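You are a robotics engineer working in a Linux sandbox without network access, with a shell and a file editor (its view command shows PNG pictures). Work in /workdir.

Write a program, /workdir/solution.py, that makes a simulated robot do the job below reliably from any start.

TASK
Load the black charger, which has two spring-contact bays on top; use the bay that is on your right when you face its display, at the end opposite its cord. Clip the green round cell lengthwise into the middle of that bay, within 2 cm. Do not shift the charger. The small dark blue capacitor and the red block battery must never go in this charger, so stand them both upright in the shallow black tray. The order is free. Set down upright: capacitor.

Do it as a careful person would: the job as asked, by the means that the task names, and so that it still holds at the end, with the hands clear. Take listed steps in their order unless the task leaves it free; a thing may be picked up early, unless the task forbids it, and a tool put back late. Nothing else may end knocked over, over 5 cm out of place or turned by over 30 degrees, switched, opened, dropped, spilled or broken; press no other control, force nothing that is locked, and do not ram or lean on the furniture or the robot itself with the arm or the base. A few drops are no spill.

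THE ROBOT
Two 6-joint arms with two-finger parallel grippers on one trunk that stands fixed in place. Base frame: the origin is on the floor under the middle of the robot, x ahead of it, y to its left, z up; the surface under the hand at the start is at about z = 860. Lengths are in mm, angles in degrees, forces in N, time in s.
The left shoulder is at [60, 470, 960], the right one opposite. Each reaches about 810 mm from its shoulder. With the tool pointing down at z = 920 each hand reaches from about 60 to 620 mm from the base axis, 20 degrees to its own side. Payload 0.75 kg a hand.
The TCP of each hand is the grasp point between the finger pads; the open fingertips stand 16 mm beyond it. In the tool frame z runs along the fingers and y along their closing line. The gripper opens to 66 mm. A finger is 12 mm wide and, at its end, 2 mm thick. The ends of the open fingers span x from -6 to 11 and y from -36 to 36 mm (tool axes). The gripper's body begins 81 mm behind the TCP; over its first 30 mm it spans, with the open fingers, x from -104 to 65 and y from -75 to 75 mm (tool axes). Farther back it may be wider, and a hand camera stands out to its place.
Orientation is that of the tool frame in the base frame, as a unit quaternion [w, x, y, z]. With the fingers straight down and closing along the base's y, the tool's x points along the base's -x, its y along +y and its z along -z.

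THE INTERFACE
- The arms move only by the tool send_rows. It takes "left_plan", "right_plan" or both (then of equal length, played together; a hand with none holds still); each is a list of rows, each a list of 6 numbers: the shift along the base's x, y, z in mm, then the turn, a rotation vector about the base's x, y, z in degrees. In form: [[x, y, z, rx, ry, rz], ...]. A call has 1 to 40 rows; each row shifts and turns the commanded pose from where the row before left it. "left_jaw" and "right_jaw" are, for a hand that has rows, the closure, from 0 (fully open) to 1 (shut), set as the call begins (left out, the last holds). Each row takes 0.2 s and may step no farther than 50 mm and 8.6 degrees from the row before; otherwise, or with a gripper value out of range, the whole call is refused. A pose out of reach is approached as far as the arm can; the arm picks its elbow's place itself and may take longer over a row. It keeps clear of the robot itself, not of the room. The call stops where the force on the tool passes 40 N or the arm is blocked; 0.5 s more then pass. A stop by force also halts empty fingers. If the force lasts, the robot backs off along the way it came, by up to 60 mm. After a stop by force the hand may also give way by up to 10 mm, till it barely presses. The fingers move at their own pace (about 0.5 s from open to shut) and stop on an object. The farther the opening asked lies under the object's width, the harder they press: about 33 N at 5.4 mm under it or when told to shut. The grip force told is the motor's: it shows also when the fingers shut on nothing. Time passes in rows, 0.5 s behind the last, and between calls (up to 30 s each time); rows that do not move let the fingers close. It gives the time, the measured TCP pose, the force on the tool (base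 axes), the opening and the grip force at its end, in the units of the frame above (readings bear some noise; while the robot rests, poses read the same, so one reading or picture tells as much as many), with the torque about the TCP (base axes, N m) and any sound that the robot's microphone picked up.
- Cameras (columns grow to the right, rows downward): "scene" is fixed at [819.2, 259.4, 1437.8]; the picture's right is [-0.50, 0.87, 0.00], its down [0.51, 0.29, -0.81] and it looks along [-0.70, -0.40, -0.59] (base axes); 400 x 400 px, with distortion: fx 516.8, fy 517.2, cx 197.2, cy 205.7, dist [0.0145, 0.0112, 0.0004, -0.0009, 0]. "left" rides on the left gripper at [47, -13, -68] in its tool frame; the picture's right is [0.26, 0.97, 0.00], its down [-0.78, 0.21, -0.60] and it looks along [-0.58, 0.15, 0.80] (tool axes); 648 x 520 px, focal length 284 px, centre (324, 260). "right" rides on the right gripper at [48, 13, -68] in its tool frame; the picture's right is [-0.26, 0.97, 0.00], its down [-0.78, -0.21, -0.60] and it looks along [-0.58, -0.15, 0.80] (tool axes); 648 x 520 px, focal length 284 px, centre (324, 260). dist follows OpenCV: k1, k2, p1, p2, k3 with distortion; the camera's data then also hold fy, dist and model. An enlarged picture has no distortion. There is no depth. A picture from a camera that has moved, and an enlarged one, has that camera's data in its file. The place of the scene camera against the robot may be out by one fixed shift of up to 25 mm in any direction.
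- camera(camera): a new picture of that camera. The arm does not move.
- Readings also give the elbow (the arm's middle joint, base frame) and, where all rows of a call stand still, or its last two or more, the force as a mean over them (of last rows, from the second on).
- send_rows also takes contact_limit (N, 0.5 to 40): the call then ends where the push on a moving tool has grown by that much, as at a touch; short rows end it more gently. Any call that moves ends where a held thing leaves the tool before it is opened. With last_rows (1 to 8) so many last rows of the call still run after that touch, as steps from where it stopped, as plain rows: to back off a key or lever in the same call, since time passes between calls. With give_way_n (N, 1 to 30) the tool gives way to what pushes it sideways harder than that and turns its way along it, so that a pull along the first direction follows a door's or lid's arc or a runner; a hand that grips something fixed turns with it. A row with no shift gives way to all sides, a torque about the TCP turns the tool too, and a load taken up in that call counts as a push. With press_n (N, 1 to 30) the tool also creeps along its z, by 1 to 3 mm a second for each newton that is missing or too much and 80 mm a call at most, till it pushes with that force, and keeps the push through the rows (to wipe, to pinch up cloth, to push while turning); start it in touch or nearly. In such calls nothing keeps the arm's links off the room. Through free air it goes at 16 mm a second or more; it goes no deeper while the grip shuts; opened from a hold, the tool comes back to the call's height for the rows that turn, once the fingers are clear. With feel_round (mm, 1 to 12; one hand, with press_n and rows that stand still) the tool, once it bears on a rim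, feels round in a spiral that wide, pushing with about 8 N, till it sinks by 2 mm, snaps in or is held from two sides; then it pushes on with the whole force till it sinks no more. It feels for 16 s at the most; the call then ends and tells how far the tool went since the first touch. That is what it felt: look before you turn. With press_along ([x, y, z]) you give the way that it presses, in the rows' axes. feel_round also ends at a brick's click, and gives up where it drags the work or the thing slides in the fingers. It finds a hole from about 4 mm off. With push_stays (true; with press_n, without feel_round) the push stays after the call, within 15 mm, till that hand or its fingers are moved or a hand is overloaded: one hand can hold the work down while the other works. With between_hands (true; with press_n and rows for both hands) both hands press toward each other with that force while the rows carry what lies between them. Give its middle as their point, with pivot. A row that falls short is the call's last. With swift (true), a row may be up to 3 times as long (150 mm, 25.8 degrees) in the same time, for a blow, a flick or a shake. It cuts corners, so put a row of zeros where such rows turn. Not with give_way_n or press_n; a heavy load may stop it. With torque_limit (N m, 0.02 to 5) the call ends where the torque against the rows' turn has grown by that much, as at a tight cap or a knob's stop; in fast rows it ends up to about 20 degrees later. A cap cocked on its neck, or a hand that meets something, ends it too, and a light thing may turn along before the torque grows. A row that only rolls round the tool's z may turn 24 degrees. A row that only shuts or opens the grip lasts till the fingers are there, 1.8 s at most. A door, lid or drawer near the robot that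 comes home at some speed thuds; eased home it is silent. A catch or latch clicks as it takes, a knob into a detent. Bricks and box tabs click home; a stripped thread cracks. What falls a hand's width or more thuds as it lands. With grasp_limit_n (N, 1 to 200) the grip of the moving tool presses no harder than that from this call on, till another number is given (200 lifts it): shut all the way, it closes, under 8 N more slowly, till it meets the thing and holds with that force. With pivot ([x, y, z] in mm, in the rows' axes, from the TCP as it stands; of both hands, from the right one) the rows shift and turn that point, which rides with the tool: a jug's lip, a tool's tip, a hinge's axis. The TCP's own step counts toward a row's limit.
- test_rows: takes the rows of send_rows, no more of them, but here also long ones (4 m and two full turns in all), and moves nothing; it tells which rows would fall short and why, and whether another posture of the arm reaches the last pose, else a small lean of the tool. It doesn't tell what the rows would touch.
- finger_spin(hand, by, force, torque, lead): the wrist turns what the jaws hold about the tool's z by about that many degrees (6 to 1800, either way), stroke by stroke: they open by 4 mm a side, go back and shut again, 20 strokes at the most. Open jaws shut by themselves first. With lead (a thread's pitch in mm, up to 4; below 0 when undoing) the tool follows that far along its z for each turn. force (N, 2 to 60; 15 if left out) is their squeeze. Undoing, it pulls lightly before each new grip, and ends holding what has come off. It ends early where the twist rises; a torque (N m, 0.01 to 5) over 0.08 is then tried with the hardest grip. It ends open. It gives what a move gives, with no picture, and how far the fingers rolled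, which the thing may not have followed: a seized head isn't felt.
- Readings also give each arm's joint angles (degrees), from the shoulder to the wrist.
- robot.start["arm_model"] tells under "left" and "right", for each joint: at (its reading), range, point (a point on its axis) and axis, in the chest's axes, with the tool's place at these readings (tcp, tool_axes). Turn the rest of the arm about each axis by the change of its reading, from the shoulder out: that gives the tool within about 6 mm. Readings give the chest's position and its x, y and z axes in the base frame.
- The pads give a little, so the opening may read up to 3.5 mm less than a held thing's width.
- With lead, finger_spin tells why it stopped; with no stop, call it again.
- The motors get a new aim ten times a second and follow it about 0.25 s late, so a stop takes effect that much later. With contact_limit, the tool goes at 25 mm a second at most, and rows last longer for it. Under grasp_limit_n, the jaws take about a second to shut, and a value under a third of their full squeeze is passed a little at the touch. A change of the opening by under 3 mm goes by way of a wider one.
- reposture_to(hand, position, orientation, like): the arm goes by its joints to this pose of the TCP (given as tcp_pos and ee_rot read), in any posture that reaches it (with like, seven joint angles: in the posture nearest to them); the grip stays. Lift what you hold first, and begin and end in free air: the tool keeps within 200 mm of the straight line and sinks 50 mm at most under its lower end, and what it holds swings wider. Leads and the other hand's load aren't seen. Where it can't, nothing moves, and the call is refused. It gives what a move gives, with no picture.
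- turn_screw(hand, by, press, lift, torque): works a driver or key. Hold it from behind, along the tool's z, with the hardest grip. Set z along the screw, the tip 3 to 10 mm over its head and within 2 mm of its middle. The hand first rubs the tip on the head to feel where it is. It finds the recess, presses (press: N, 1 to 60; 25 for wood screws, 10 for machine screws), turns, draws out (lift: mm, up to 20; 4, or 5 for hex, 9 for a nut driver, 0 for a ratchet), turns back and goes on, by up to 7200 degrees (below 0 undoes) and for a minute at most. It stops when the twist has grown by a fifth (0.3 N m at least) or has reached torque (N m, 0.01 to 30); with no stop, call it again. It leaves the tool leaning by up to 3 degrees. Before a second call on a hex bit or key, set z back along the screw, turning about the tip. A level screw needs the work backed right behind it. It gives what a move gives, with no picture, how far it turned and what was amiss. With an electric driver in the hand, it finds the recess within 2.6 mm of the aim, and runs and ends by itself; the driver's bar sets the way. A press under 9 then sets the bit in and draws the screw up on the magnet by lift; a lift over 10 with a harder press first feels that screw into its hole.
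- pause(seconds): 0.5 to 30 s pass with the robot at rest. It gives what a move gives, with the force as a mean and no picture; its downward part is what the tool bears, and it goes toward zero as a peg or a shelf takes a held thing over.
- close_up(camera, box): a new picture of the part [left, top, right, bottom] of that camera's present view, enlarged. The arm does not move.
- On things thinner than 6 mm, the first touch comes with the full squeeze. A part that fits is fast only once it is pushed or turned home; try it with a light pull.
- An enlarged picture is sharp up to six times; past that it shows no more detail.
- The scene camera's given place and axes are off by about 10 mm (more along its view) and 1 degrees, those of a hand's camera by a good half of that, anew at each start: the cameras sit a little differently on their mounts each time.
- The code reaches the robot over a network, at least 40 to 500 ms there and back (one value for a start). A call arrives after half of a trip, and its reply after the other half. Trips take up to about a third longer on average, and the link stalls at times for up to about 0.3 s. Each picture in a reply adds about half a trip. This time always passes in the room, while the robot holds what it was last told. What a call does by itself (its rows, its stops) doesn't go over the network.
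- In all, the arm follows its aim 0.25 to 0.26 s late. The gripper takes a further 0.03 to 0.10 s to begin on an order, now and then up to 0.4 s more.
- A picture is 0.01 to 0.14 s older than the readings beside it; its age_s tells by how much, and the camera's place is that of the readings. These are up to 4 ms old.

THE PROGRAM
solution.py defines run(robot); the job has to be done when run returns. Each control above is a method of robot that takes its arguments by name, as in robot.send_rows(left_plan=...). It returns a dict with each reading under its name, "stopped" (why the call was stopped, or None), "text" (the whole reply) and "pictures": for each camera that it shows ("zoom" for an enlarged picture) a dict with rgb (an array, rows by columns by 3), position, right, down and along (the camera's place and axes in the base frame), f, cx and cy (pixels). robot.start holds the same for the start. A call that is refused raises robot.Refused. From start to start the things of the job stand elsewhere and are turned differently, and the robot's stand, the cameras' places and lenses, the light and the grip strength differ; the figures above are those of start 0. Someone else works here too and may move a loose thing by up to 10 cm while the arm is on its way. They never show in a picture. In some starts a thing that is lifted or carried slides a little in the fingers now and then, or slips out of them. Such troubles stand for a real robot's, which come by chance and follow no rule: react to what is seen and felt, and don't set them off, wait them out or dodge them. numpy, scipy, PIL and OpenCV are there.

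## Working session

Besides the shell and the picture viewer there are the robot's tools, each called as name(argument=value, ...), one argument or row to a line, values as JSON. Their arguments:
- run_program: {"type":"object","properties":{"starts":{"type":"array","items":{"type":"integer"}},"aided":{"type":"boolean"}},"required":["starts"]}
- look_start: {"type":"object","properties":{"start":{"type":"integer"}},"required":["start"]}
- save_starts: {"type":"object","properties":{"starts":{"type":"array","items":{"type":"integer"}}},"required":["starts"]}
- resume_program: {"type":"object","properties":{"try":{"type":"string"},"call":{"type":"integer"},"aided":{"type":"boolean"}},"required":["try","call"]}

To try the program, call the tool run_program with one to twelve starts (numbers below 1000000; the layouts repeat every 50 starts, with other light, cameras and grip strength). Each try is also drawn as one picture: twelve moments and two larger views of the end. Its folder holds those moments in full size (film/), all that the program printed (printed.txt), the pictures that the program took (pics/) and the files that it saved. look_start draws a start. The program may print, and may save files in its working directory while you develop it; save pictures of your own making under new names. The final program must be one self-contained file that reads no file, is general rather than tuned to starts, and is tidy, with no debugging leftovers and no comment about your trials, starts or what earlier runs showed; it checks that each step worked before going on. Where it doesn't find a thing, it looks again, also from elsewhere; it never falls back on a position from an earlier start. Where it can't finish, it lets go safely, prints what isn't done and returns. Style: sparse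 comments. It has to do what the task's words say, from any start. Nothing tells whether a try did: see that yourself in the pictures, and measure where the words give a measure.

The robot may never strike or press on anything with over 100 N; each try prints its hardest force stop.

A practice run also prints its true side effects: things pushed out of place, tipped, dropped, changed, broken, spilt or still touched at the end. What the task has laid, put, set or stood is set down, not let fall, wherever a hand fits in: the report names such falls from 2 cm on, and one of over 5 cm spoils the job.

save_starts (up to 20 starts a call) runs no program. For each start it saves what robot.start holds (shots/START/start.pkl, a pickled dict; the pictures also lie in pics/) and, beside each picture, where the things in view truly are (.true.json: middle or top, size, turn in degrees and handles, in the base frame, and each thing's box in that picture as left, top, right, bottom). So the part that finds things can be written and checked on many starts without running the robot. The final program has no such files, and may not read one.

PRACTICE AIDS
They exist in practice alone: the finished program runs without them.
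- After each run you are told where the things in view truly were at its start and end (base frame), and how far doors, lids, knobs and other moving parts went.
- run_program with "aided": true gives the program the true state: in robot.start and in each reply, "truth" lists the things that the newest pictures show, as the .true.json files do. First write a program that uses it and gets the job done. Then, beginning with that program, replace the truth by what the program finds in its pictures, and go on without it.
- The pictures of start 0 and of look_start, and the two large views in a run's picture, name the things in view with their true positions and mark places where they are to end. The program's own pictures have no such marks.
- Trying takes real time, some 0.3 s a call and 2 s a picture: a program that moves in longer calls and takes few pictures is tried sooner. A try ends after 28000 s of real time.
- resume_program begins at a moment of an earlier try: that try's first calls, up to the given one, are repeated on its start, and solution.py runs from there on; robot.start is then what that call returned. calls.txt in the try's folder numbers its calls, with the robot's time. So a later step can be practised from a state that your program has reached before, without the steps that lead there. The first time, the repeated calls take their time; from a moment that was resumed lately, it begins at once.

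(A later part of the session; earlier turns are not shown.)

View /workdir/pics/show.png

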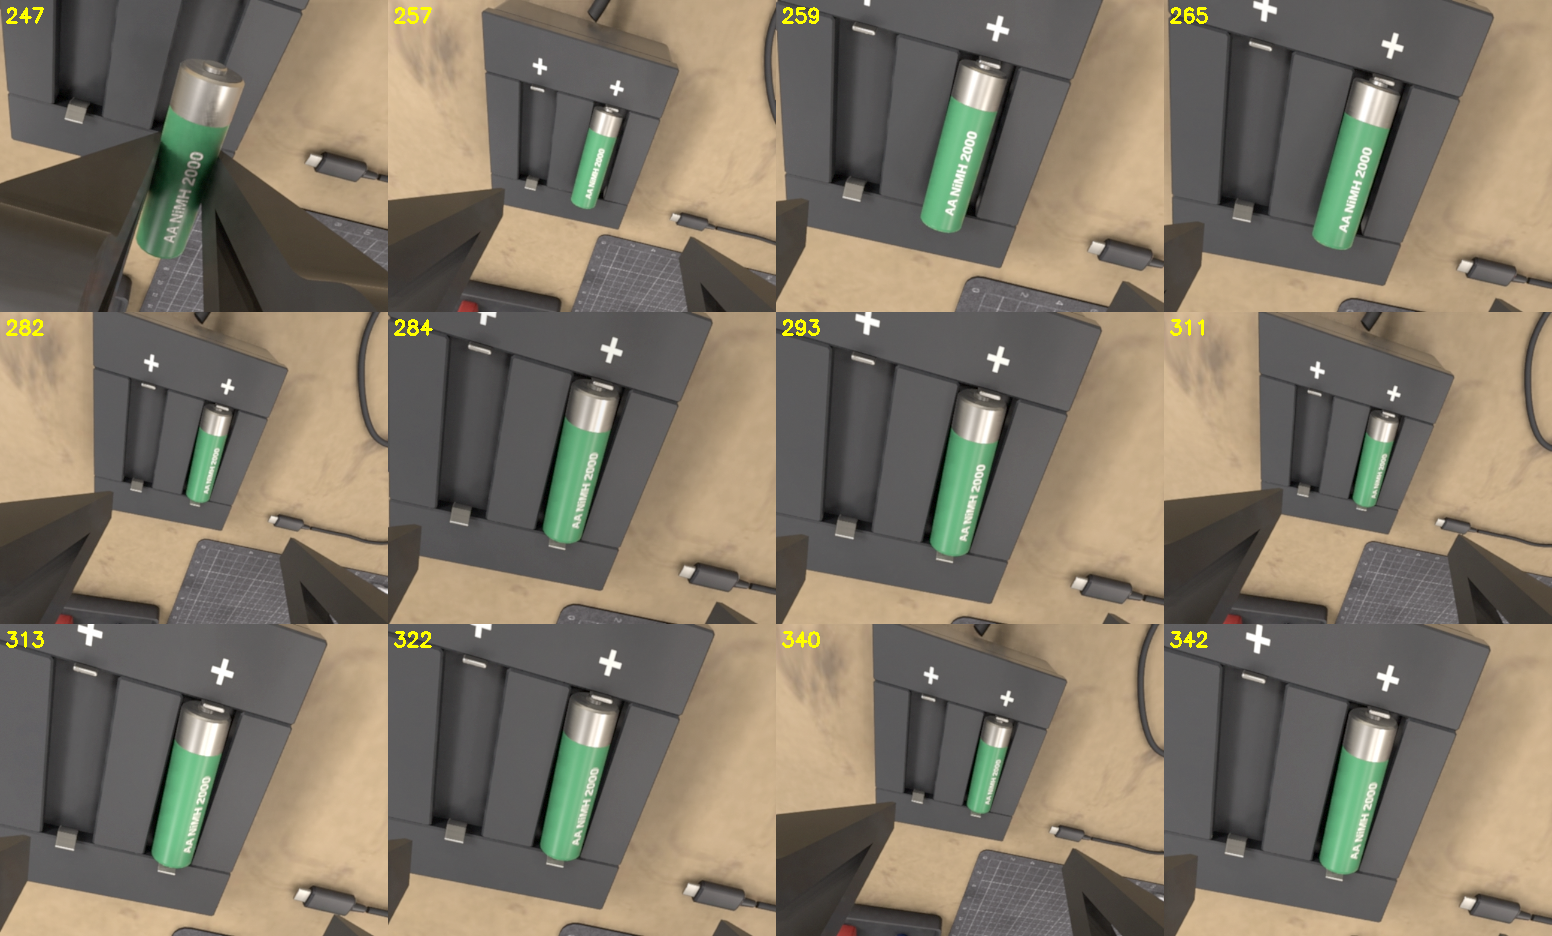

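run_program(
  starts=[120001,120105,120209,120314,120419,120523,120627,120730,120833,120936,121042,121146],
)

```text
start 120001: the program ran to its end; ended at 280 s after 272 calls; force stops 0; side effects: none; picture: runs/060_start120001/film.png
truly, at the start (base frame, mm): rechargeable cell middle [330.0, -137.0, 867.0], turned 0.0 degrees; right charger bay top [498.0, 50.0, 896.0], turned 0.0 degrees; capacitor middle [420.0, 139.0, 875.0], turned -126.0 degrees; antistatic tray top [430.0, -200.0, 863.0], turned 0.0 degrees; block battery middle [390.0, 232.0, 884.0], turned -89.0 degrees; antistatic tray middle [430.0, -200.0, 871.0], turned 0.0 degrees; cell charger middle [480.0, 50.0, 883.0], turned 0.0 degrees; cell charger cord middle [501.0, 202.0, 878.0]; cell charger plug middle [490.0, 300.0, 881.0], turned 0.0 degrees; antistatic brush middle [540.0, 220.0, 868.0], turned 0.0 degrees; cleaning cloth middle [368.0, 368.0, 861.0]; supply lead plug middle [588.0, 0.0, 863.0], turned -90.0 degrees; blue audio board middle [585.0, 282.0, 865.0], turned -98.0 degrees; four-port controller board middle [626.0, -324.0, 882.0], turned -90.0 degrees
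truly, at the end (base frame, mm): rechargeable cell middle [498.0, 50.0, 903.0], turned 0.0 degrees; right charger bay top [498.0, 50.0, 896.0], turned 0.0 degrees; capacitor middle [463.0, -201.0, 879.0], turned -122.0 degrees; antistatic tray top [430.0, -200.0, 863.0], turned 0.0 degrees; block battery middle [399.0, -201.0, 888.0], turned -89.0 degrees; cleaning cloth middle [368.0, 368.0, 861.0]; cell charger plug middle [490.0, 300.0, 881.0], turned 0.0 degrees; antistatic tray middle [430.0, -200.0, 871.0], turned 0.0 degrees; cell charger cord middle [501.0, 202.0, 878.0]; antistatic brush middle [540.0, 220.0, 868.0], turned 0.0 degrees; blue audio board middle [585.0, 282.0, 865.0], turned -98.0 degrees; four-port controller board middle [626.0, -324.0, 882.0], turned -90.0 degrees; card loader board middle [640.0, -463.0, 882.0], turned -88.0 degrees; cell charger middle [480.0, 50.0, 883.0], turned 0.0 degrees; left contact spring middle [463.0, 25.0, 903.0], slid to -0.0 (shut 0.0, open 3.0); disc hub middle [670.0, -453.0, 919.0], turned to -0.0 degrees (shut 0.0, open 360.0)
truly, parts that move: ultrasonic bath power switch turns from -12 (shut) to 12 (open) degrees: -12 at the start, -12 to -12 on the way, -12 at the end; voltage dial turns from 0 (shut) to 240 (open) degrees: 0 at the start, 0 to 0 on the way, 0 at the end; left contact spring slides from 0 (shut) to 3 (open) mm: -0 at the start, -0 to -0 on the way, -0 at the end; right contact spring slides from 0 (shut) to 3 (open) mm: -0 at the start, -0 to 1.2 on the way, 1.2 at the end; fan push switch slides from 0 (shut) to 3 (open) mm: -0 at the start, -0 to -0 on the way, -0 at the end; disc hub turns from 0 (shut) to 360 (open) degrees: -0 at the start, -0 to -0 on the way, -0 at the end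; reset lever turns from 0 (shut) to 22 (open) degrees: -0 at the start, -0 to -0 on the way, -0 at the end; fan rotor turns from 0 (shut) to 360 (open) degrees: 0 at the start, 0 to 0 on the way, 0 at the end
Done: the battery in the tray
Done: the capacitor in the tray
Done: the cell in the charger

start 120105: the program ran to its end; ended at 316 s after 295 calls; force stops 0; side effects: none; picture: runs/060_start120105/film.png
truly, at the start (base frame, mm): rechargeable cell middle [318.0, -140.0, 867.0], turned 0.0 degrees; right charger bay top [448.0, 0.0, 896.0], turned 0.0 degrees; capacitor middle [440.0, 116.0, 875.0], turned -25.0 degrees; antistatic tray top [380.0, -250.0, 863.0], turned 0.0 degrees; block battery middle [295.0, 198.0, 884.0], turned 110.0 degrees; left contact spring middle [413.0, -25.0, 903.0], slid to -0.0 (shut 0.0, open 3.0); cell charger middle [430.0, 0.0, 883.0], turned 0.0 degrees; right contact spring middle [448.0, -25.0, 903.0], slid to -0.0 (shut 0.0, open 3.0); antistatic tray middle [380.0, -250.0, 871.0], turned 0.0 degrees; cell charger cord middle [459.0, 154.0, 876.0]; cell charger plug middle [440.0, 250.0, 881.0], turned 0.0 degrees; antistatic brush middle [490.0, 170.0, 868.0], turned 0.0 degrees; cleaning cloth middle [318.0, 318.0, 861.0]; supply lead plug middle [538.0, -50.0, 863.0], turned -90.0 degrees; blue audio board middle [535.0, 232.0, 865.0], turned -98.0 degrees; four-port controller board middle [576.0, -374.0, 882.0], turned -90.0 degrees
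truly, at the end (base frame, mm): rechargeable cell middle [448.0, 0.0, 903.0], turned 0.0 degrees; right charger bay top [447.0, 0.0, 896.0], turned 0.0 degrees; capacitor middle [426.0, -249.0, 879.0], turned -19.0 degrees; antistatic tray top [380.0, -250.0, 863.0], turned 0.0 degrees; block battery middle [348.0, -251.0, 888.0], turned 180.0 degrees; cleaning cloth middle [318.0, 318.0, 861.0]; antistatic tray middle [380.0, -250.0, 871.0], turned 0.0 degrees; cell charger plug middle [440.0, 250.0, 881.0], turned 0.0 degrees; lab beaker middle [525.0, 390.0, 907.0], turned -90.0 degrees; jug of flux cleaner middle [505.0, 500.0, 923.0], turned 0.0 degrees; four-port controller board middle [576.0, -374.0, 882.0], turned -90.0 degrees; cell charger cord middle [459.0, 154.0, 876.0]; antistatic brush middle [490.0, 170.0, 868.0], turned 0.0 degrees; blue audio board middle [535.0, 232.0, 865.0], turned -98.0 degrees; card loader board middle [590.0, -513.0, 882.0], turned -88.0 degrees; bath start button middle [620.0, 372.0, 892.0], slid to -0.0 (shut 0.0, open 2.0)
truly, parts that move: left contact spring slides from 0 (shut) to 3 (open) mm: -0 at the start, -0 to -0 on the way, -0 at the end; right contact spring slides from 0 (shut) to 3 (open) mm: -0 at the start, -0 to 1.2 on the way, 1.2 at the end; ultrasonic bath power switch turns from -12 (shut) to 12 (open) degrees: -12 at the start, -12 to -12 on the way, -12 at the end; fan push switch slides from 0 (shut) to 3 (open) mm: -0 at the start, -0 to -0 on the way, -0 at the end; disc hub turns from 0 (shut) to 360 (open) degrees: -0 at the start, -0 to -0 on the way, -0 at the end; fan rotor turns from 0 (shut) to 360 (open) degrees: 0 at the start, 0 to 0 on the way, 0 at the end; voltage dial turns from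 0 (shut) to 240 (open) degrees: 0 at the start, 0 to 0 on the way, 0 at the end; reset lever turns from 0 (shut) to 22 (open) degrees: -0 at the start, -0 to -0 on the way, -0 at the end
Done: the battery in the tray
Done: the capacitor in the tray
Done: the cell in the charger

start 120209: the program ran to its end; ended at 278 s after 278 calls; force stops 0; side effects: none; picture: runs/060_start120209/film.png
truly, at the start (base frame, mm): rechargeable cell middle [392.0, -119.0, 867.0], turned 0.0 degrees; right charger bay top [498.0, 0.0, 896.0], turned 0.0 degrees; capacitor middle [459.0, 125.0, 875.0], turned -2.0 degrees; antistatic tray top [430.0, -250.0, 863.0], turned 0.0 degrees; block battery middle [422.0, 214.0, 884.0], turned -89.0 degrees; antistatic tray middle [430.0, -250.0, 871.0], turned 0.0 degrees; cell charger middle [480.0, 0.0, 883.0], turned 0.0 degrees; cell charger cord middle [501.0, 152.0, 878.0]; cell charger plug middle [490.0, 250.0, 881.0], turned 0.0 degrees; cleaning cloth middle [368.0, 318.0, 861.0]; antistatic brush middle [540.0, 170.0, 868.0], turned 0.0 degrees; supply lead plug middle [588.0, -50.0, 863.0], turned -90.0 degrees; blue audio board middle [585.0, 232.0, 865.0], turned -98.0 degrees; four-port controller board middle [626.0, -374.0, 882.0], turned -90.0 degrees; supply lead middle [666.0, 49.0, 863.0]; fan push switch middle [680.0, -341.0, 903.0], slid to -0.0 (shut 0.0, open 3.0)
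truly, at the end (base frame, mm): rechargeable cell middle [497.0, 1.0, 903.0], turned 1.0 degrees; right charger bay top [497.0, 1.0, 896.0], turned 0.0 degrees; capacitor middle [458.0, -249.0, 879.0], turned 2.0 degrees; antistatic tray top [430.0, -250.0, 863.0], turned 0.0 degrees; block battery middle [399.0, -250.0, 888.0], turned 106.0 degrees; cleaning cloth middle [368.0, 318.0, 861.0]; antistatic tray middle [430.0, -250.0, 871.0], turned 0.0 degrees; cell charger plug middle [490.0, 250.0, 881.0], turned 0.0 degrees; cell charger cord middle [501.0, 152.0, 878.0]; four-port controller board middle [626.0, -374.0, 882.0], turned -90.0 degrees; antistatic brush middle [540.0, 170.0, 868.0], turned 0.0 degrees; left contact spring middle [463.0, -25.0, 903.0], slid to -0.0 (shut 0.0, open 3.0); card loader board middle [640.0, -513.0, 882.0], turned -88.0 degrees
truly, parts that move: fan push switch slides from 0 (shut) to 3 (open) mm: -0 at the start, -0 to -0 on the way, -0 at the end; ultrasonic bath power switch turns from -12 (shut) to 12 (open) degrees: -12 at the start, -12 to -12 on the way, -12 at the end; voltage dial turns from 0 (shut) to 240 (open) degrees: 0 at the start, 0 to 0 on the way, 0 at the end; left contact spring slides from 0 (shut) to 3 (open) mm: -0 at the start, -0 to -0 on the way, -0 at the end; right contact spring slides from 0 (shut) to 3 (open) mm: -0 at the start, -0 to 1.1 on the way, 1.1 at the end; disc hub turns from 0 (shut) to 360 (open) degrees: -0 at the start, -0 to -0 on the way, -0 at the end; fan rotor turns from 0 (shut) to 360 (open) degrees: 0 at the start, 0 to 0 on the way, 0 at the end; bench supply power switch turns from -12 (shut) to 12 (open) degrees: -12 at the start, -12 to -12 on the way, -12 at the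 end
Done: the battery in the tray
Done: the capacitor in the tray
Done: the cell in the charger

start 120314: the program ran to its end; ended at 304 s after 232 calls; force stops 0; side effects: none; picture: runs/060_start120314/film.png
truly, at the start (base frame, mm): rechargeable cell middle [364.0, 63.0, 867.0], turned 0.0 degrees; right charger bay top [448.0, 50.0, 896.0], turned 0.0 degrees; capacitor middle [243.0, 108.0, 875.0], turned -45.0 degrees; antistatic tray top [380.0, -200.0, 863.0], turned 0.0 degrees; block battery middle [257.0, 210.0, 884.0], turned 106.0 degrees; antistatic tray middle [380.0, -200.0, 871.0], turned 0.0 degrees; cell charger middle [430.0, 50.0, 883.0], turned 0.0 degrees; cell charger cord middle [451.0, 202.0, 878.0]; cell charger plug middle [440.0, 300.0, 881.0], turned 0.0 degrees; supply lead plug middle [538.0, 0.0, 863.0], turned -90.0 degrees; antistatic brush middle [490.0, 220.0, 868.0], turned 0.0 degrees; four-port controller board middle [576.0, -324.0, 882.0], turned -90.0 degrees; cleaning cloth middle [318.0, 368.0, 861.0]; fan push switch middle [630.0, -291.0, 903.0], slid to -0.0 (shut 0.0, open 3.0); blue audio board middle [535.0, 282.0, 865.0], turned -98.0 degrees; printed fan bracket middle [650.0, -301.0, 890.0], turned -94.0 degrees
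truly, at the end (base frame, mm): rechargeable cell middle [447.0, 52.0, 903.0], turned 1.0 degrees; right charger bay top [447.0, 51.0, 896.0], turned 1.0 degrees; capacitor middle [413.0, -198.0, 879.0], turned -65.0 degrees; antistatic tray top [381.0, -199.0, 863.0], turned 0.0 degrees; block battery middle [348.0, -197.0, 888.0], turned -179.0 degrees; cleaning cloth middle [318.0, 368.0, 861.0]; cell charger plug middle [440.0, 300.0, 881.0], turned 0.0 degrees; antistatic tray middle [381.0, -199.0, 871.0], turned 0.0 degrees; cell charger cord middle [450.0, 203.0, 878.0]; lab beaker middle [525.0, 440.0, 907.0], turned -90.0 degrees; antistatic brush middle [490.0, 220.0, 868.0], turned 0.0 degrees; four-port controller board middle [576.0, -324.0, 882.0], turned -90.0 degrees; card loader board middle [590.0, -463.0, 882.0], turned -88.0 degrees; disc hub middle [620.0, -453.0, 919.0], turned to -0.0 degrees (shut 0.0, open 360.0); ultrasonic bath power switch middle [617.0, 374.0, 891.0], turned to -12.0 degrees (shut -12.0, open 12.0); cell charger middle [429.0, 51.0, 883.0], turned 1.0 degrees
truly, parts that move: fan push switch slides from 0 (shut) to 3 (open) mm: -0 at the start, -0 to -0 on the way, -0 at the end; ultrasonic bath power switch turns from -12 (shut) to 12 (open) degrees: -12 at the start, -12 to -12 on the way, -12 at the end; left contact spring slides from 0 (shut) to 3 (open) mm: -0 at the start, -0 to -0 on the way, -0 at the end; right contact spring slides from 0 (shut) to 3 (open) mm: -0 at the start, -0 to 1.2 on the way, 1.2 at the end; disc hub turns from 0 (shut) to 360 (open) degrees: -0 at the start, -0 to -0 on the way, -0 at the end; reset lever turns from 0 (shut) to 22 (open) degrees: -0 at the start, -0 to -0 on the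 way, -0 at the end; bath start button slides from 0 (shut) to 2 (open) mm: -0 at the start, -0 to -0 on the way, -0 at the end; fan rotor turns from 0 (shut) to 360 (open) degrees: 0 at the start, 0 to 0 on the way, 0 at the end
Done: the battery in the tray
Done: the capacitor in the tray
Done: the cell in the charger

start 120419: the program ran to its end; ended at 298 s after 244 calls; force stops 0; side effects: none; picture: runs/060_start120419/film.png
truly, at the start (base frame, mm): rechargeable cell middle [318.0, 4.0, 867.0], turned 0.0 degrees; right charger bay top [498.0, 100.0, 896.0], turned 0.0 degrees; capacitor middle [447.0, 179.0, 875.0], turned -178.0 degrees; antistatic tray top [430.0, -150.0, 863.0], turned 0.0 degrees; block battery middle [339.0, 277.0, 884.0], turned 117.0 degrees; cell charger cord middle [501.0, 252.0, 878.0]; cell charger middle [480.0, 100.0, 883.0], turned 0.0 degrees; cell charger plug middle [490.0, 350.0, 881.0], turned 0.0 degrees; antistatic tray middle [430.0, -150.0, 871.0], turned 0.0 degrees; antistatic brush middle [540.0, 270.0, 868.0], turned 0.0 degrees; cleaning cloth middle [368.0, 418.0, 861.0]; blue audio board middle [585.0, 332.0, 865.0], turned -98.0 degrees; supply lead plug middle [588.0, 50.0, 863.0], turned -90.0 degrees; supply lead middle [666.0, 149.0, 863.0]; lab beaker middle [575.0, 490.0, 907.0], turned -90.0 degrees; ultrasonic bath power switch middle [667.0, 424.0, 891.0], turned to -12.0 degrees (shut -12.0, open 12.0)
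truly, at the end (base frame, mm): rechargeable cell middle [497.0, 103.0, 903.0], turned 1.0 degrees; right charger bay top [497.0, 103.0, 896.0], turned 1.0 degrees; capacitor middle [462.0, -149.0, 879.0], turned 86.0 degrees; antistatic tray top [430.0, -150.0, 863.0], turned 0.0 degrees; block battery middle [394.0, -150.0, 888.0], turned 29.0 degrees; cleaning cloth middle [368.0, 418.0, 861.0]; cell charger plug middle [490.0, 350.0, 881.0], turned 0.0 degrees; cell charger cord middle [500.0, 254.0, 878.0]; antistatic tray middle [430.0, -150.0, 871.0], turned 0.0 degrees; antistatic brush middle [540.0, 271.0, 868.0], turned -1.0 degrees; lab beaker middle [575.0, 490.0, 907.0], turned -90.0 degrees; blue audio board middle [585.0, 332.0, 865.0], turned -98.0 degrees; cell charger middle [480.0, 102.0, 883.0], turned 1.0 degrees; left contact spring middle [463.0, 77.0, 903.0], slid to -0.0 (shut 0.0, open 3.0); four-port controller board middle [626.0, -274.0, 882.0], turned -90.0 degrees; right contact spring middle [498.0, 76.0, 903.0], slid to 1.2 (shut 0.0, open 3.0)
truly, parts that move: ultrasonic bath power switch turns from -12 (shut) to 12 (open) degrees: -12 at the start, -12 to -12 on the way, -12 at the end; bath start button slides from 0 (shut) to 2 (open) mm: -0 at the start, -0 to -0 on the way, -0 at the end; voltage dial turns from 0 (shut) to 240 (open) degrees: 0 at the start, 0 to 0 on the way, 0 at the end; left contact spring slides from 0 (shut) to 3 (open) mm: -0 at the start, -0 to -0 on the way, -0 at the end; right contact spring slides from 0 (shut) to 3 (open) mm: -0 at the start, -0 to 1.2 on the way, 1.2 at the end; fan push switch slides from 0 (shut) to 3 (open) mm: -0 at the start, -0 to -0 on the way, -0 at the end; reset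 lever turns from 0 (shut) to 22 (open) degrees: -0 at the start, -0 to -0 on the way, -0 at the end; disc hub turns from 0 (shut) to 360 (open) degrees: -0 at the start, -0 to -0 on the way, -0 at the end
Done: the battery in the tray
Done: the capacitor in the tray
Done: the cell in the charger

start 120523: the program ran to its end; ended at 228 s after 231 calls; force stops 0; side effects: none; picture: runs/060_start120523/film.png
truly, at the start (base frame, mm): rechargeable cell middle [298.0, -113.0, 867.0], turned 0.0 degrees; right charger bay top [448.0, 0.0, 896.0], turned 0.0 degrees; capacitor middle [346.0, 60.0, 875.0], turned -9.0 degrees; antistatic tray top [380.0, -250.0, 863.0], turned 0.0 degrees; block battery middle [330.0, 216.0, 884.0], turned 103.0 degrees; cell charger middle [430.0, 0.0, 883.0], turned 0.0 degrees; antistatic tray middle [380.0, -250.0, 871.0], turned 0.0 degrees; cell charger cord middle [451.0, 152.0, 878.0]; cell charger plug middle [440.0, 250.0, 881.0], turned 0.0 degrees; antistatic brush middle [490.0, 170.0, 868.0], turned 0.0 degrees; cleaning cloth middle [318.0, 318.0, 861.0]; supply lead plug middle [538.0, -50.0, 863.0], turned -90.0 degrees; blue audio board middle [535.0, 232.0, 865.0], turned -98.0 degrees; four-port controller board middle [576.0, -374.0, 882.0], turned -90.0 degrees; supply lead middle [616.0, 49.0, 863.0]; fan push switch middle [630.0, -341.0, 903.0], slid to -0.0 (shut 0.0, open 3.0)
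truly, at the end (base frame, mm): rechargeable cell middle [446.0, 2.0, 903.0], turned 1.0 degrees; right charger bay top [447.0, 1.0, 896.0], turned 1.0 degrees; capacitor middle [411.0, -249.0, 879.0], turned -3.0 degrees; antistatic tray top [381.0, -249.0, 863.0], turned 0.0 degrees; block battery middle [349.0, -250.0, 888.0], turned 179.0 degrees; cleaning cloth middle [318.0, 318.0, 861.0]; antistatic tray middle [381.0, -249.0, 871.0], turned 0.0 degrees; cell charger plug middle [440.0, 250.0, 881.0], turned 0.0 degrees; lab beaker middle [525.0, 390.0, 907.0], turned -90.0 degrees; jug of flux cleaner middle [505.0, 500.0, 923.0], turned 0.0 degrees; cell charger cord middle [451.0, 153.0, 878.0]; four-port controller board middle [576.0, -374.0, 882.0], turned -90.0 degrees; antistatic brush middle [490.0, 170.0, 868.0], turned 0.0 degrees; blue audio board middle [535.0, 232.0, 865.0], turned -98.0 degrees; card loader board middle [590.0, -513.0, 882.0], turned -88.0 degrees; fan push switch middle [630.0, -341.0, 903.0], slid to -0.0 (shut 0.0, open 3.0)
truly, parts that move: fan push switch slides from 0 (shut) to 3 (open) mm: -0 at the start, -0 to -0 on the way, -0 at the end; ultrasonic bath power switch turns from -12 (shut) to 12 (open) degrees: -12 at the start, -12 to -12 on the way, -12 at the end; left contact spring slides from 0 (shut) to 3 (open) mm: -0 at the start, -0 to -0 on the way, -0 at the end; right contact spring slides from 0 (shut) to 3 (open) mm: -0 at the start, -0 to 1.2 on the way, 1.2 at the end; disc hub turns from 0 (shut) to 360 (open) degrees: -0 at the start, -0 to -0 on the way, -0 at the end; bath start button slides from 0 (shut) to 2 (open) mm: -0 at the start, -0 to -0 on the way, -0 at the end; reset lever turns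 from 0 (shut) to 22 (open) degrees: -0 at the start, -0 to -0 on the way, -0 at the end; voltage dial turns from 0 (shut) to 240 (open) degrees: 0 at the start, 0 to 0 on the way, 0 at the end
Done: the battery in the tray
Done: the capacitor in the tray
Done: the cell in the charger

start 120627: the program ran to its end; ended at 305 s after 303 calls; force stops 0; side effects: none; picture: runs/060_start120627/film.png
truly, at the start (base frame, mm): rechargeable cell middle [452.0, -97.0, 867.0], turned 0.0 degrees; right charger bay top [448.0, 50.0, 896.0], turned 0.0 degrees; capacitor middle [240.0, 160.0, 875.0], turned -130.0 degrees; antistatic tray top [380.0, -200.0, 863.0], turned 0.0 degrees; block battery middle [298.0, 256.0, 884.0], turned 72.0 degrees; left contact spring middle [413.0, 25.0, 903.0], slid to -0.0 (shut 0.0, open 3.0); antistatic tray middle [380.0, -200.0, 871.0], turned 0.0 degrees; cell charger middle [430.0, 50.0, 883.0], turned 0.0 degrees; cell charger cord middle [451.0, 202.0, 878.0]; cell charger plug middle [440.0, 300.0, 881.0], turned 0.0 degrees; antistatic brush middle [490.0, 220.0, 868.0], turned 0.0 degrees; cleaning cloth middle [318.0, 368.0, 861.0]; supply lead plug middle [538.0, 0.0, 863.0], turned -90.0 degrees; blue audio board middle [535.0, 282.0, 865.0], turned -98.0 degrees; reset lever middle [570.0, -271.0, 894.0], turned to -0.0 degrees (shut 0.0, open 22.0); supply lead middle [616.0, 99.0, 863.0]
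truly, at the end (base frame, mm): rechargeable cell middle [448.0, 51.0, 903.0], turned 0.0 degrees; right charger bay top [448.0, 51.0, 896.0], turned 0.0 degrees; capacitor middle [427.0, -198.0, 879.0], turned -162.0 degrees; antistatic tray top [380.0, -200.0, 863.0], turned 0.0 degrees; block battery middle [350.0, -200.0, 888.0], turned 136.0 degrees; cleaning cloth middle [318.0, 368.0, 861.0]; cell charger plug middle [440.0, 300.0, 881.0], turned 0.0 degrees; antistatic tray middle [380.0, -200.0, 871.0], turned 0.0 degrees; lab beaker middle [525.0, 440.0, 907.0], turned -90.0 degrees; cell charger cord middle [451.0, 202.0, 878.0]; antistatic brush middle [490.0, 220.0, 868.0], turned 0.0 degrees; four-port controller board middle [576.0, -324.0, 882.0], turned -90.0 degrees; reset lever middle [570.0, -271.0, 894.0], turned to -0.0 degrees (shut 0.0, open 22.0); card loader board middle [590.0, -463.0, 882.0], turned -88.0 degrees; ultrasonic bath power switch middle [617.0, 374.0, 891.0], turned to -12.0 degrees (shut -12.0, open 12.0); disc hub middle [620.0, -453.0, 919.0], turned to -0.0 degrees (shut 0.0, open 360.0)
truly, parts that move: left contact spring slides from 0 (shut) to 3 (open) mm: -0 at the start, -0 to -0 on the way, -0 at the end; reset lever turns from 0 (shut) to 22 (open) degrees: -0 at the start, -0 to -0 on the way, -0 at the end; ultrasonic bath power switch turns from -12 (shut) to 12 (open) degrees: -12 at the start, -12 to -12 on the way, -12 at the end; right contact spring slides from 0 (shut) to 3 (open) mm: -0 at the start, -0 to 1.8 on the way, 1.1 at the end; disc hub turns from 0 (shut) to 360 (open) degrees: -0 at the start, -0 to -0 on the way, -0 at the end; fan push switch slides from 0 (shut) to 3 (open) mm: -0 at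 the start, -0 to -0 on the way, -0 at the end; bath start button slides from 0 (shut) to 2 (open) mm: -0 at the start, -0 to -0 on the way, -0 at the end; voltage dial turns from 0 (shut) to 240 (open) degrees: 0 at the start, 0 to 0 on the way, 0 at the end
Done: the battery in the tray
Done: the capacitor in the tray
Done: the cell in the charger

start 120730: the program ran to its end; ended at 304 s after 228 calls; force stops 0; side effects: none; picture: runs/060_start120730/film.png
truly, at the start (base frame, mm): rechargeable cell middle [279.0, 2.0, 867.0], turned 0.0 degrees; right charger bay top [448.0, 100.0, 896.0], turned 0.0 degrees; capacitor middle [426.0, 187.0, 875.0], turned -172.0 degrees; antistatic tray top [380.0, -150.0, 863.0], turned 0.0 degrees; block battery middle [361.0, 291.0, 884.0], turned 86.0 degrees; cell charger cord middle [455.0, 253.0, 877.0]; cell charger plug middle [440.0, 350.0, 881.0], turned 0.0 degrees; antistatic brush middle [490.0, 270.0, 868.0], turned 0.0 degrees; left contact spring middle [413.0, 75.0, 903.0], slid to -0.0 (shut 0.0, open 3.0); cell charger middle [430.0, 100.0, 883.0], turned 0.0 degrees; right contact spring middle [448.0, 74.0, 903.0], slid to -0.0 (shut 0.0, open 3.0); blue audio board middle [535.0, 332.0, 865.0], turned -98.0 degrees; cleaning cloth middle [318.0, 418.0, 861.0]; antistatic tray middle [380.0, -150.0, 871.0], turned 0.0 degrees; lab beaker middle [525.0, 490.0, 907.0], turned -90.0 degrees; supply lead plug middle [538.0, 50.0, 863.0], turned -90.0 degrees
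truly, at the end (base frame, mm): rechargeable cell middle [446.0, 102.0, 903.0], turned 1.0 degrees; right charger bay top [447.0, 102.0, 896.0], turned 1.0 degrees; capacitor middle [424.0, -149.0, 879.0], turned -148.0 degrees; antistatic tray top [380.0, -150.0, 863.0], turned 0.0 degrees; block battery middle [347.0, -152.0, 888.0], turned -62.0 degrees; cleaning cloth middle [318.0, 418.0, 861.0]; cell charger plug middle [440.0, 350.0, 881.0], turned 0.0 degrees; cell charger cord middle [455.0, 254.0, 877.0]; antistatic brush middle [490.0, 271.0, 868.0], turned 0.0 degrees; antistatic tray middle [380.0, -150.0, 871.0], turned 0.0 degrees; lab beaker middle [525.0, 490.0, 907.0], turned -90.0 degrees; blue audio board middle [535.0, 332.0, 865.0], turned -98.0 degrees; cell charger middle [429.0, 101.0, 883.0], turned 1.0 degrees; left contact spring middle [412.0, 76.0, 903.0], slid to -0.0 (shut 0.0, open 3.0); jug of flux cleaner middle [506.0, 600.0, 923.0], turned 0.0 degrees; four-port controller board middle [576.0, -274.0, 882.0], turned -90.0 degrees
truly, parts that move: left contact spring slides from 0 (shut) to 3 (open) mm: -0 at the start, -0 to -0 on the way, -0 at the end; right contact spring slides from 0 (shut) to 3 (open) mm: -0 at the start, -0 to 1.1 on the way, 1.1 at the end; voltage dial turns from 0 (shut) to 240 (open) degrees: 0 at the start, 0 to 0 on the way, 0 at the end; disc hub turns from 0 (shut) to 360 (open) degrees: -0 at the start, -0 to -0 on the way, -0 at the end; fan push switch slides from 0 (shut) to 3 (open) mm: -0 at the start, -0 to -0 on the way, -0 at the end; ultrasonic bath power switch turns from -12 (shut) to 12 (open) degrees: -12 at the start, -12 to -12 on the way, -12 at the end; bath start button slides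 from 0 (shut) to 2 (open) mm: -0 at the start, -0 to -0 on the way, -0 at the end; reset lever turns from 0 (shut) to 22 (open) degrees: -0 at the start, -0 to -0 on the way, -0 at the end
Done: the battery in the tray
Done: the capacitor in the tray
Done: the cell in the charger

start 120833: the program ran to its end; ended at 346 s after 266 calls; force stops 0; side effects: none; picture: runs/060_start120833/film.png
truly, at the start (base frame, mm): rechargeable cell middle [490.0, -93.0, 867.0], turned 0.0 degrees; right charger bay top [498.0, 50.0, 896.0], turned 0.0 degrees; capacitor middle [412.0, 50.0, 875.0], turned -147.0 degrees; antistatic tray top [430.0, -200.0, 863.0], turned 0.0 degrees; block battery middle [425.0, 229.0, 884.0], turned -87.0 degrees; cell charger middle [480.0, 50.0, 883.0], turned 0.0 degrees; antistatic tray middle [430.0, -200.0, 871.0], turned 0.0 degrees; cell charger cord middle [501.0, 202.0, 878.0]; cell charger plug middle [490.0, 300.0, 881.0], turned 0.0 degrees; antistatic brush middle [540.0, 220.0, 868.0], turned 0.0 degrees; cleaning cloth middle [368.0, 368.0, 861.0]; supply lead plug middle [588.0, 0.0, 863.0], turned -90.0 degrees; blue audio board middle [585.0, 282.0, 865.0], turned -98.0 degrees; supply lead middle [666.0, 99.0, 863.0]; four-port controller board middle [626.0, -324.0, 882.0], turned -90.0 degrees; lab beaker middle [575.0, 440.0, 907.0], turned -90.0 degrees
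truly, at the end (base frame, mm): rechargeable cell middle [496.0, 51.0, 903.0], turned 0.0 degrees; right charger bay top [496.0, 51.0, 896.0], turned 0.0 degrees; capacitor middle [463.0, -200.0, 879.0], turned -166.0 degrees; antistatic tray top [430.0, -200.0, 863.0], turned 0.0 degrees; block battery middle [400.0, -201.0, 888.0], turned -90.0 degrees; cleaning cloth middle [368.0, 368.0, 861.0]; cell charger plug middle [490.0, 300.0, 881.0], turned 0.0 degrees; antistatic tray middle [430.0, -200.0, 871.0], turned 0.0 degrees; cell charger cord middle [500.0, 203.0, 878.0]; antistatic brush middle [540.0, 220.0, 868.0], turned 0.0 degrees; blue audio board middle [585.0, 282.0, 865.0], turned -98.0 degrees; four-port controller board middle [626.0, -324.0, 882.0], turned -90.0 degrees; reset lever middle [620.0, -271.0, 894.0], turned to -0.0 degrees (shut 0.0, open 22.0); card loader board middle [640.0, -463.0, 882.0], turned -88.0 degrees; cell charger middle [479.0, 51.0, 883.0], turned 0.0 degrees; left contact spring middle [461.0, 25.0, 903.0], slid to -0.0 (shut 0.0, open 3.0)
truly, parts that move: left contact spring slides from 0 (shut) to 3 (open) mm: -0 at the start, -0 to -0 on the way, -0 at the end; right contact spring slides from 0 (shut) to 3 (open) mm: -0 at the start, -0 to 1.1 on the way, 1.1 at the end; fan push switch slides from 0 (shut) to 3 (open) mm: -0 at the start, -0 to -0 on the way, -0 at the end; disc hub turns from 0 (shut) to 360 (open) degrees: -0 at the start, -0 to -0 on the way, -0 at the end; ultrasonic bath power switch turns from -12 (shut) to 12 (open) degrees: -12 at the start, -12 to -12 on the way, -12 at the end; fan rotor turns from 0 (shut) to 360 (open) degrees: 0 at the start, 0 to 0 on the way, 0 at the end;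 reset lever turns from 0 (shut) to 22 (open) degrees: -0 at the start, -0 to -0 on the way, -0 at the end
Done: the battery in the tray
Done: the capacitor in the tray
Done: the cell in the charger

start 120936: the program ran to its end; ended at 249 s after 242 calls; force stops 0; side effects: none; picture: runs/060_start120936/film.png
truly, at the start (base frame, mm): rechargeable cell middle [305.0, -93.0, 867.0], turned 0.0 degrees; right charger bay top [448.0, 50.0, 896.0], turned 0.0 degrees; capacitor middle [303.0, 133.0, 875.0], turned 81.0 degrees; antistatic tray top [380.0, -200.0, 863.0], turned 0.0 degrees; block battery middle [288.0, 214.0, 884.0], turned -20.0 degrees; cell charger middle [430.0, 50.0, 883.0], turned 0.0 degrees; antistatic tray middle [380.0, -200.0, 871.0], turned 0.0 degrees; cell charger cord middle [451.0, 202.0, 878.0]; cell charger plug middle [440.0, 300.0, 881.0], turned 0.0 degrees; antistatic brush middle [490.0, 220.0, 868.0], turned 0.0 degrees; supply lead plug middle [538.0, 0.0, 863.0], turned -90.0 degrees; cleaning cloth middle [318.0, 368.0, 861.0]; blue audio board middle [535.0, 282.0, 865.0], turned -98.0 degrees; supply lead middle [616.0, 99.0, 863.0]; four-port controller board middle [576.0, -324.0, 882.0], turned -90.0 degrees; fan push switch middle [630.0, -291.0, 903.0], slid to -0.0 (shut 0.0, open 3.0)
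truly, at the end (base frame, mm): rechargeable cell middle [449.0, 51.0, 903.0], turned 1.0 degrees; right charger bay top [448.0, 51.0, 896.0], turned 1.0 degrees; capacitor middle [412.0, -198.0, 879.0], turned 110.0 degrees; antistatic tray top [380.0, -199.0, 863.0], turned 0.0 degrees; block battery middle [351.0, -199.0, 888.0], turned -2.0 degrees; cleaning cloth middle [318.0, 368.0, 861.0]; cell charger plug middle [440.0, 300.0, 881.0], turned 0.0 degrees; antistatic tray middle [380.0, -199.0, 871.0], turned 0.0 degrees; cell charger cord middle [451.0, 203.0, 878.0]; antistatic brush middle [490.0, 220.0, 868.0], turned 0.0 degrees; four-port controller board middle [576.0, -324.0, 882.0], turned -90.0 degrees; card loader board middle [590.0, -463.0, 882.0], turned -88.0 degrees; ultrasonic bath power switch middle [617.0, 374.0, 891.0], turned to -12.0 degrees (shut -12.0, open 12.0); disc hub middle [620.0, -453.0, 919.0], turned to -0.0 degrees (shut 0.0, open 360.0); cell charger middle [430.0, 51.0, 883.0], turned 1.0 degrees; fan push switch middle [630.0, -291.0, 903.0], slid to -0.0 (shut 0.0, open 3.0)
truly, parts that move: fan push switch slides from 0 (shut) to 3 (open) mm: -0 at the start, -0 to -0 on the way, -0 at the end; ultrasonic bath power switch turns from -12 (shut) to 12 (open) degrees: -12 at the start, -12 to -12 on the way, -12 at the end; left contact spring slides from 0 (shut) to 3 (open) mm: -0 at the start, -0 to -0 on the way, -0 at the end; right contact spring slides from 0 (shut) to 3 (open) mm: -0 at the start, -0 to 1.2 on the way, 1.2 at the end; disc hub turns from 0 (shut) to 360 (open) degrees: -0 at the start, -0 to -0 on the way, -0 at the end; reset lever turns from 0 (shut) to 22 (open) degrees: -0 at the start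, -0 to -0 on the way, -0 at the end; voltage dial turns from 0 (shut) to 240 (open) degrees: 0 at the start, 0 to 0 on the way, 0 at the end
Done: the battery in the tray
Done: the capacitor in the tray
Done: the cell in the charger

start 121042: the program ran to its end; ended at 278 s after 239 calls; force stops 0; side effects: none; picture: runs/060_start121042/film.png
truly, at the start (base frame, mm): rechargeable cell middle [338.0, -3.0, 867.0], turned 0.0 degrees; right charger bay top [448.0, 50.0, 896.0], turned 0.0 degrees; capacitor middle [270.0, 138.0, 875.0], turned 162.0 degrees; antistatic tray top [380.0, -200.0, 863.0], turned 0.0 degrees; block battery middle [324.0, 251.0, 884.0], turned -73.0 degrees; left contact spring middle [413.0, 25.0, 903.0], slid to -0.0 (shut 0.0, open 3.0); cell charger middle [430.0, 50.0, 883.0], turned 0.0 degrees; cell charger cord middle [451.0, 202.0, 878.0]; cell charger plug middle [440.0, 300.0, 881.0], turned 0.0 degrees; antistatic brush middle [490.0, 220.0, 868.0], turned 0.0 degrees; antistatic tray middle [380.0, -200.0, 871.0], turned 0.0 degrees; cleaning cloth middle [318.0, 368.0, 861.0]; blue audio board middle [535.0, 282.0, 865.0], turned -98.0 degrees; supply lead plug middle [538.0, 0.0, 863.0], turned -90.0 degrees; supply lead middle [616.0, 99.0, 863.0]; lab beaker middle [525.0, 440.0, 907.0], turned -90.0 degrees
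truly, at the end (base frame, mm): rechargeable cell middle [449.0, 51.0, 903.0], turned 0.0 degrees; right charger bay top [448.0, 50.0, 896.0], turned 0.0 degrees; capacitor middle [413.0, -198.0, 879.0], turned -177.0 degrees; antistatic tray top [381.0, -199.0, 863.0], turned 0.0 degrees; block battery middle [351.0, -199.0, 888.0], turned -90.0 degrees; cleaning cloth middle [318.0, 368.0, 861.0]; cell charger plug middle [440.0, 300.0, 881.0], turned 0.0 degrees; antistatic tray middle [381.0, -199.0, 871.0], turned 0.0 degrees; lab beaker middle [525.0, 440.0, 907.0], turned -90.0 degrees; cell charger cord middle [451.0, 202.0, 878.0]; antistatic brush middle [490.0, 220.0, 868.0], turned 0.0 degrees; blue audio board middle [535.0, 282.0, 865.0], turned -98.0 degrees; four-port controller board middle [576.0, -324.0, 882.0], turned -90.0 degrees; card loader board middle [590.0, -463.0, 882.0], turned -88.0 degrees; disc hub middle [620.0, -453.0, 919.0], turned to -0.0 degrees (shut 0.0, open 360.0); cell charger middle [430.0, 50.0, 883.0], turned 0.0 degrees
truly, parts that move: left contact spring slides from 0 (shut) to 3 (open) mm: -0 at the start, -0 to -0 on the way, -0 at the end; ultrasonic bath power switch turns from -12 (shut) to 12 (open) degrees: -12 at the start, -12 to -12 on the way, -12 at the end; bath start button slides from 0 (shut) to 2 (open) mm: -0 at the start, -0 to -0 on the way, -0 at the end; fan push switch slides from 0 (shut) to 3 (open) mm: -0 at the start, -0 to -0 on the way, -0 at the end; right contact spring slides from 0 (shut) to 3 (open) mm: -0 at the start, -0 to 1.3 on the way, 1.2 at the end; disc hub turns from 0 (shut) to 360 (open) degrees: -0 at the start, -0 to -0 on the way, -0 at the end; reset lever turns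 from 0 (shut) to 22 (open) degrees: -0 at the start, -0 to -0 on the way, -0 at the end
Done: the battery in the tray
Done: the capacitor in the tray
Done: the cell in the charger

start 121146: the program ran to its end; ended at 256 s after 262 calls; force stops 0; side effects: none; picture: runs/060_start121146/film.png
truly, at the start (base frame, mm): rechargeable cell middle [337.0, -1.0, 867.0], turned 0.0 degrees; right charger bay top [498.0, 50.0, 896.0], turned 0.0 degrees; capacitor middle [476.0, 138.0, 875.0], turned -61.0 degrees; antistatic tray top [430.0, -200.0, 863.0], turned 0.0 degrees; block battery middle [331.0, 210.0, 884.0], turned -82.0 degrees; antistatic tray middle [430.0, -200.0, 871.0], turned 0.0 degrees; cell charger middle [480.0, 50.0, 883.0], turned 0.0 degrees; cell charger cord middle [505.0, 203.0, 877.0]; supply lead plug middle [588.0, 0.0, 863.0], turned -90.0 degrees; cell charger plug middle [490.0, 300.0, 881.0], turned 0.0 degrees; cleaning cloth middle [368.0, 368.0, 861.0]; antistatic brush middle [540.0, 220.0, 868.0], turned 0.0 degrees; four-port controller board middle [626.0, -324.0, 882.0], turned -90.0 degrees; fan push switch middle [680.0, -291.0, 903.0], slid to -0.0 (shut 0.0, open 3.0); blue audio board middle [585.0, 282.0, 865.0], turned -98.0 degrees; printed fan bracket middle [700.0, -301.0, 890.0], turned -94.0 degrees
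truly, at the end (base frame, mm): rechargeable cell middle [498.0, 51.0, 903.0], turned 0.0 degrees; right charger bay top [498.0, 50.0, 896.0], turned 0.0 degrees; capacitor middle [464.0, -201.0, 879.0], turned -60.0 degrees; antistatic tray top [430.0, -200.0, 863.0], turned 0.0 degrees; block battery middle [400.0, -201.0, 888.0], turned -90.0 degrees; cleaning cloth middle [368.0, 368.0, 861.0]; cell charger plug middle [490.0, 300.0, 881.0], turned 0.0 degrees; antistatic tray middle [430.0, -200.0, 871.0], turned 0.0 degrees; cell charger cord middle [505.0, 204.0, 877.0]; antistatic brush middle [540.0, 220.0, 868.0], turned 0.0 degrees; four-port controller board middle [626.0, -324.0, 882.0], turned -90.0 degrees; card loader board middle [640.0, -463.0, 882.0], turned -88.0 degrees; cell charger middle [480.0, 50.0, 883.0], turned 0.0 degrees; left contact spring middle [463.0, 25.0, 903.0], slid to -0.0 (shut 0.0, open 3.0); disc hub middle [670.0, -453.0, 919.0], turned to -0.0 degrees (shut 0.0, open 360.0)
truly, parts that move: fan push switch slides from 0 (shut) to 3 (open) mm: -0 at the start, -0 to -0 on the way, -0 at the end; disc hub turns from 0 (shut) to 360 (open) degrees: -0 at the start, -0 to -0 on the way, -0 at the end; ultrasonic bath power switch turns from -12 (shut) to 12 (open) degrees: -12 at the start, -12 to -12 on the way, -12 at the end; left contact spring slides from 0 (shut) to 3 (open) mm: -0 at the start, -0 to -0 on the way, -0 at the end; right contact spring slides from 0 (shut) to 3 (open) mm: -0 at the start, -0 to 1.5 on the way, 1.2 at the end; voltage dial turns from 0 (shut) to 240 (open) degrees: 0 at the start, 0 to 0 on the way, 0 at the end; output button slides from 0 (shut) to 2 (open) mm: -0 at the start, -0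 to -0 on the way, -0 at the end; bath start button slides from 0 (shut) to 2 (open) mm: -0 at the start, -0 to -0 on the way, -0 at the end
Done: the battery in the tray
Done: the capacitor in the tray
Done: the cell in the charger
```

```bash
cd /workdir && md5sum solution.py dev/final_v5.py && cat src/*.py | md5sum && wc -l solution.py && python3 -m py_compile solution.py && grep -n "open(\|imwrite\|\.save(\|pickle\|truth" solution.py; grep -n "#" solution.py | head -80
```

```text
b7f9db59a5448b296119a1fb36ec8505  solution.py
b7f9db59a5448b296119a1fb36ec8505  dev/final_v5.py
b7f9db59a5448b296119a1fb36ec8505  -
1631 solution.py
18:# ---------------------------------------------------------------- geometry
99:# ---------------------------------------------------------------- pictures
271:# ---------------------------------------------------------------- arms
478:# ---------------------------------------------------------------- charger and tray
636:# ---------------------------------------------------------------- the three loose things
833:# ---------------------------------------------------------------- looking and calibrating
1135:# ---------------------------------------------------------------- planning
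1183:            # Glassware doesn't show in the clutter map, so the hand's bulk keeps to the robot's side of a far thing.
1329:# ---------------------------------------------------------------- the job
1403:                # Should this grasp fail, another is preferred next time.
1477:            # The plus end has to be down in the bay before it slides up to its contact.
1578:            # A failed recovery is repeated only while something is still held.
```

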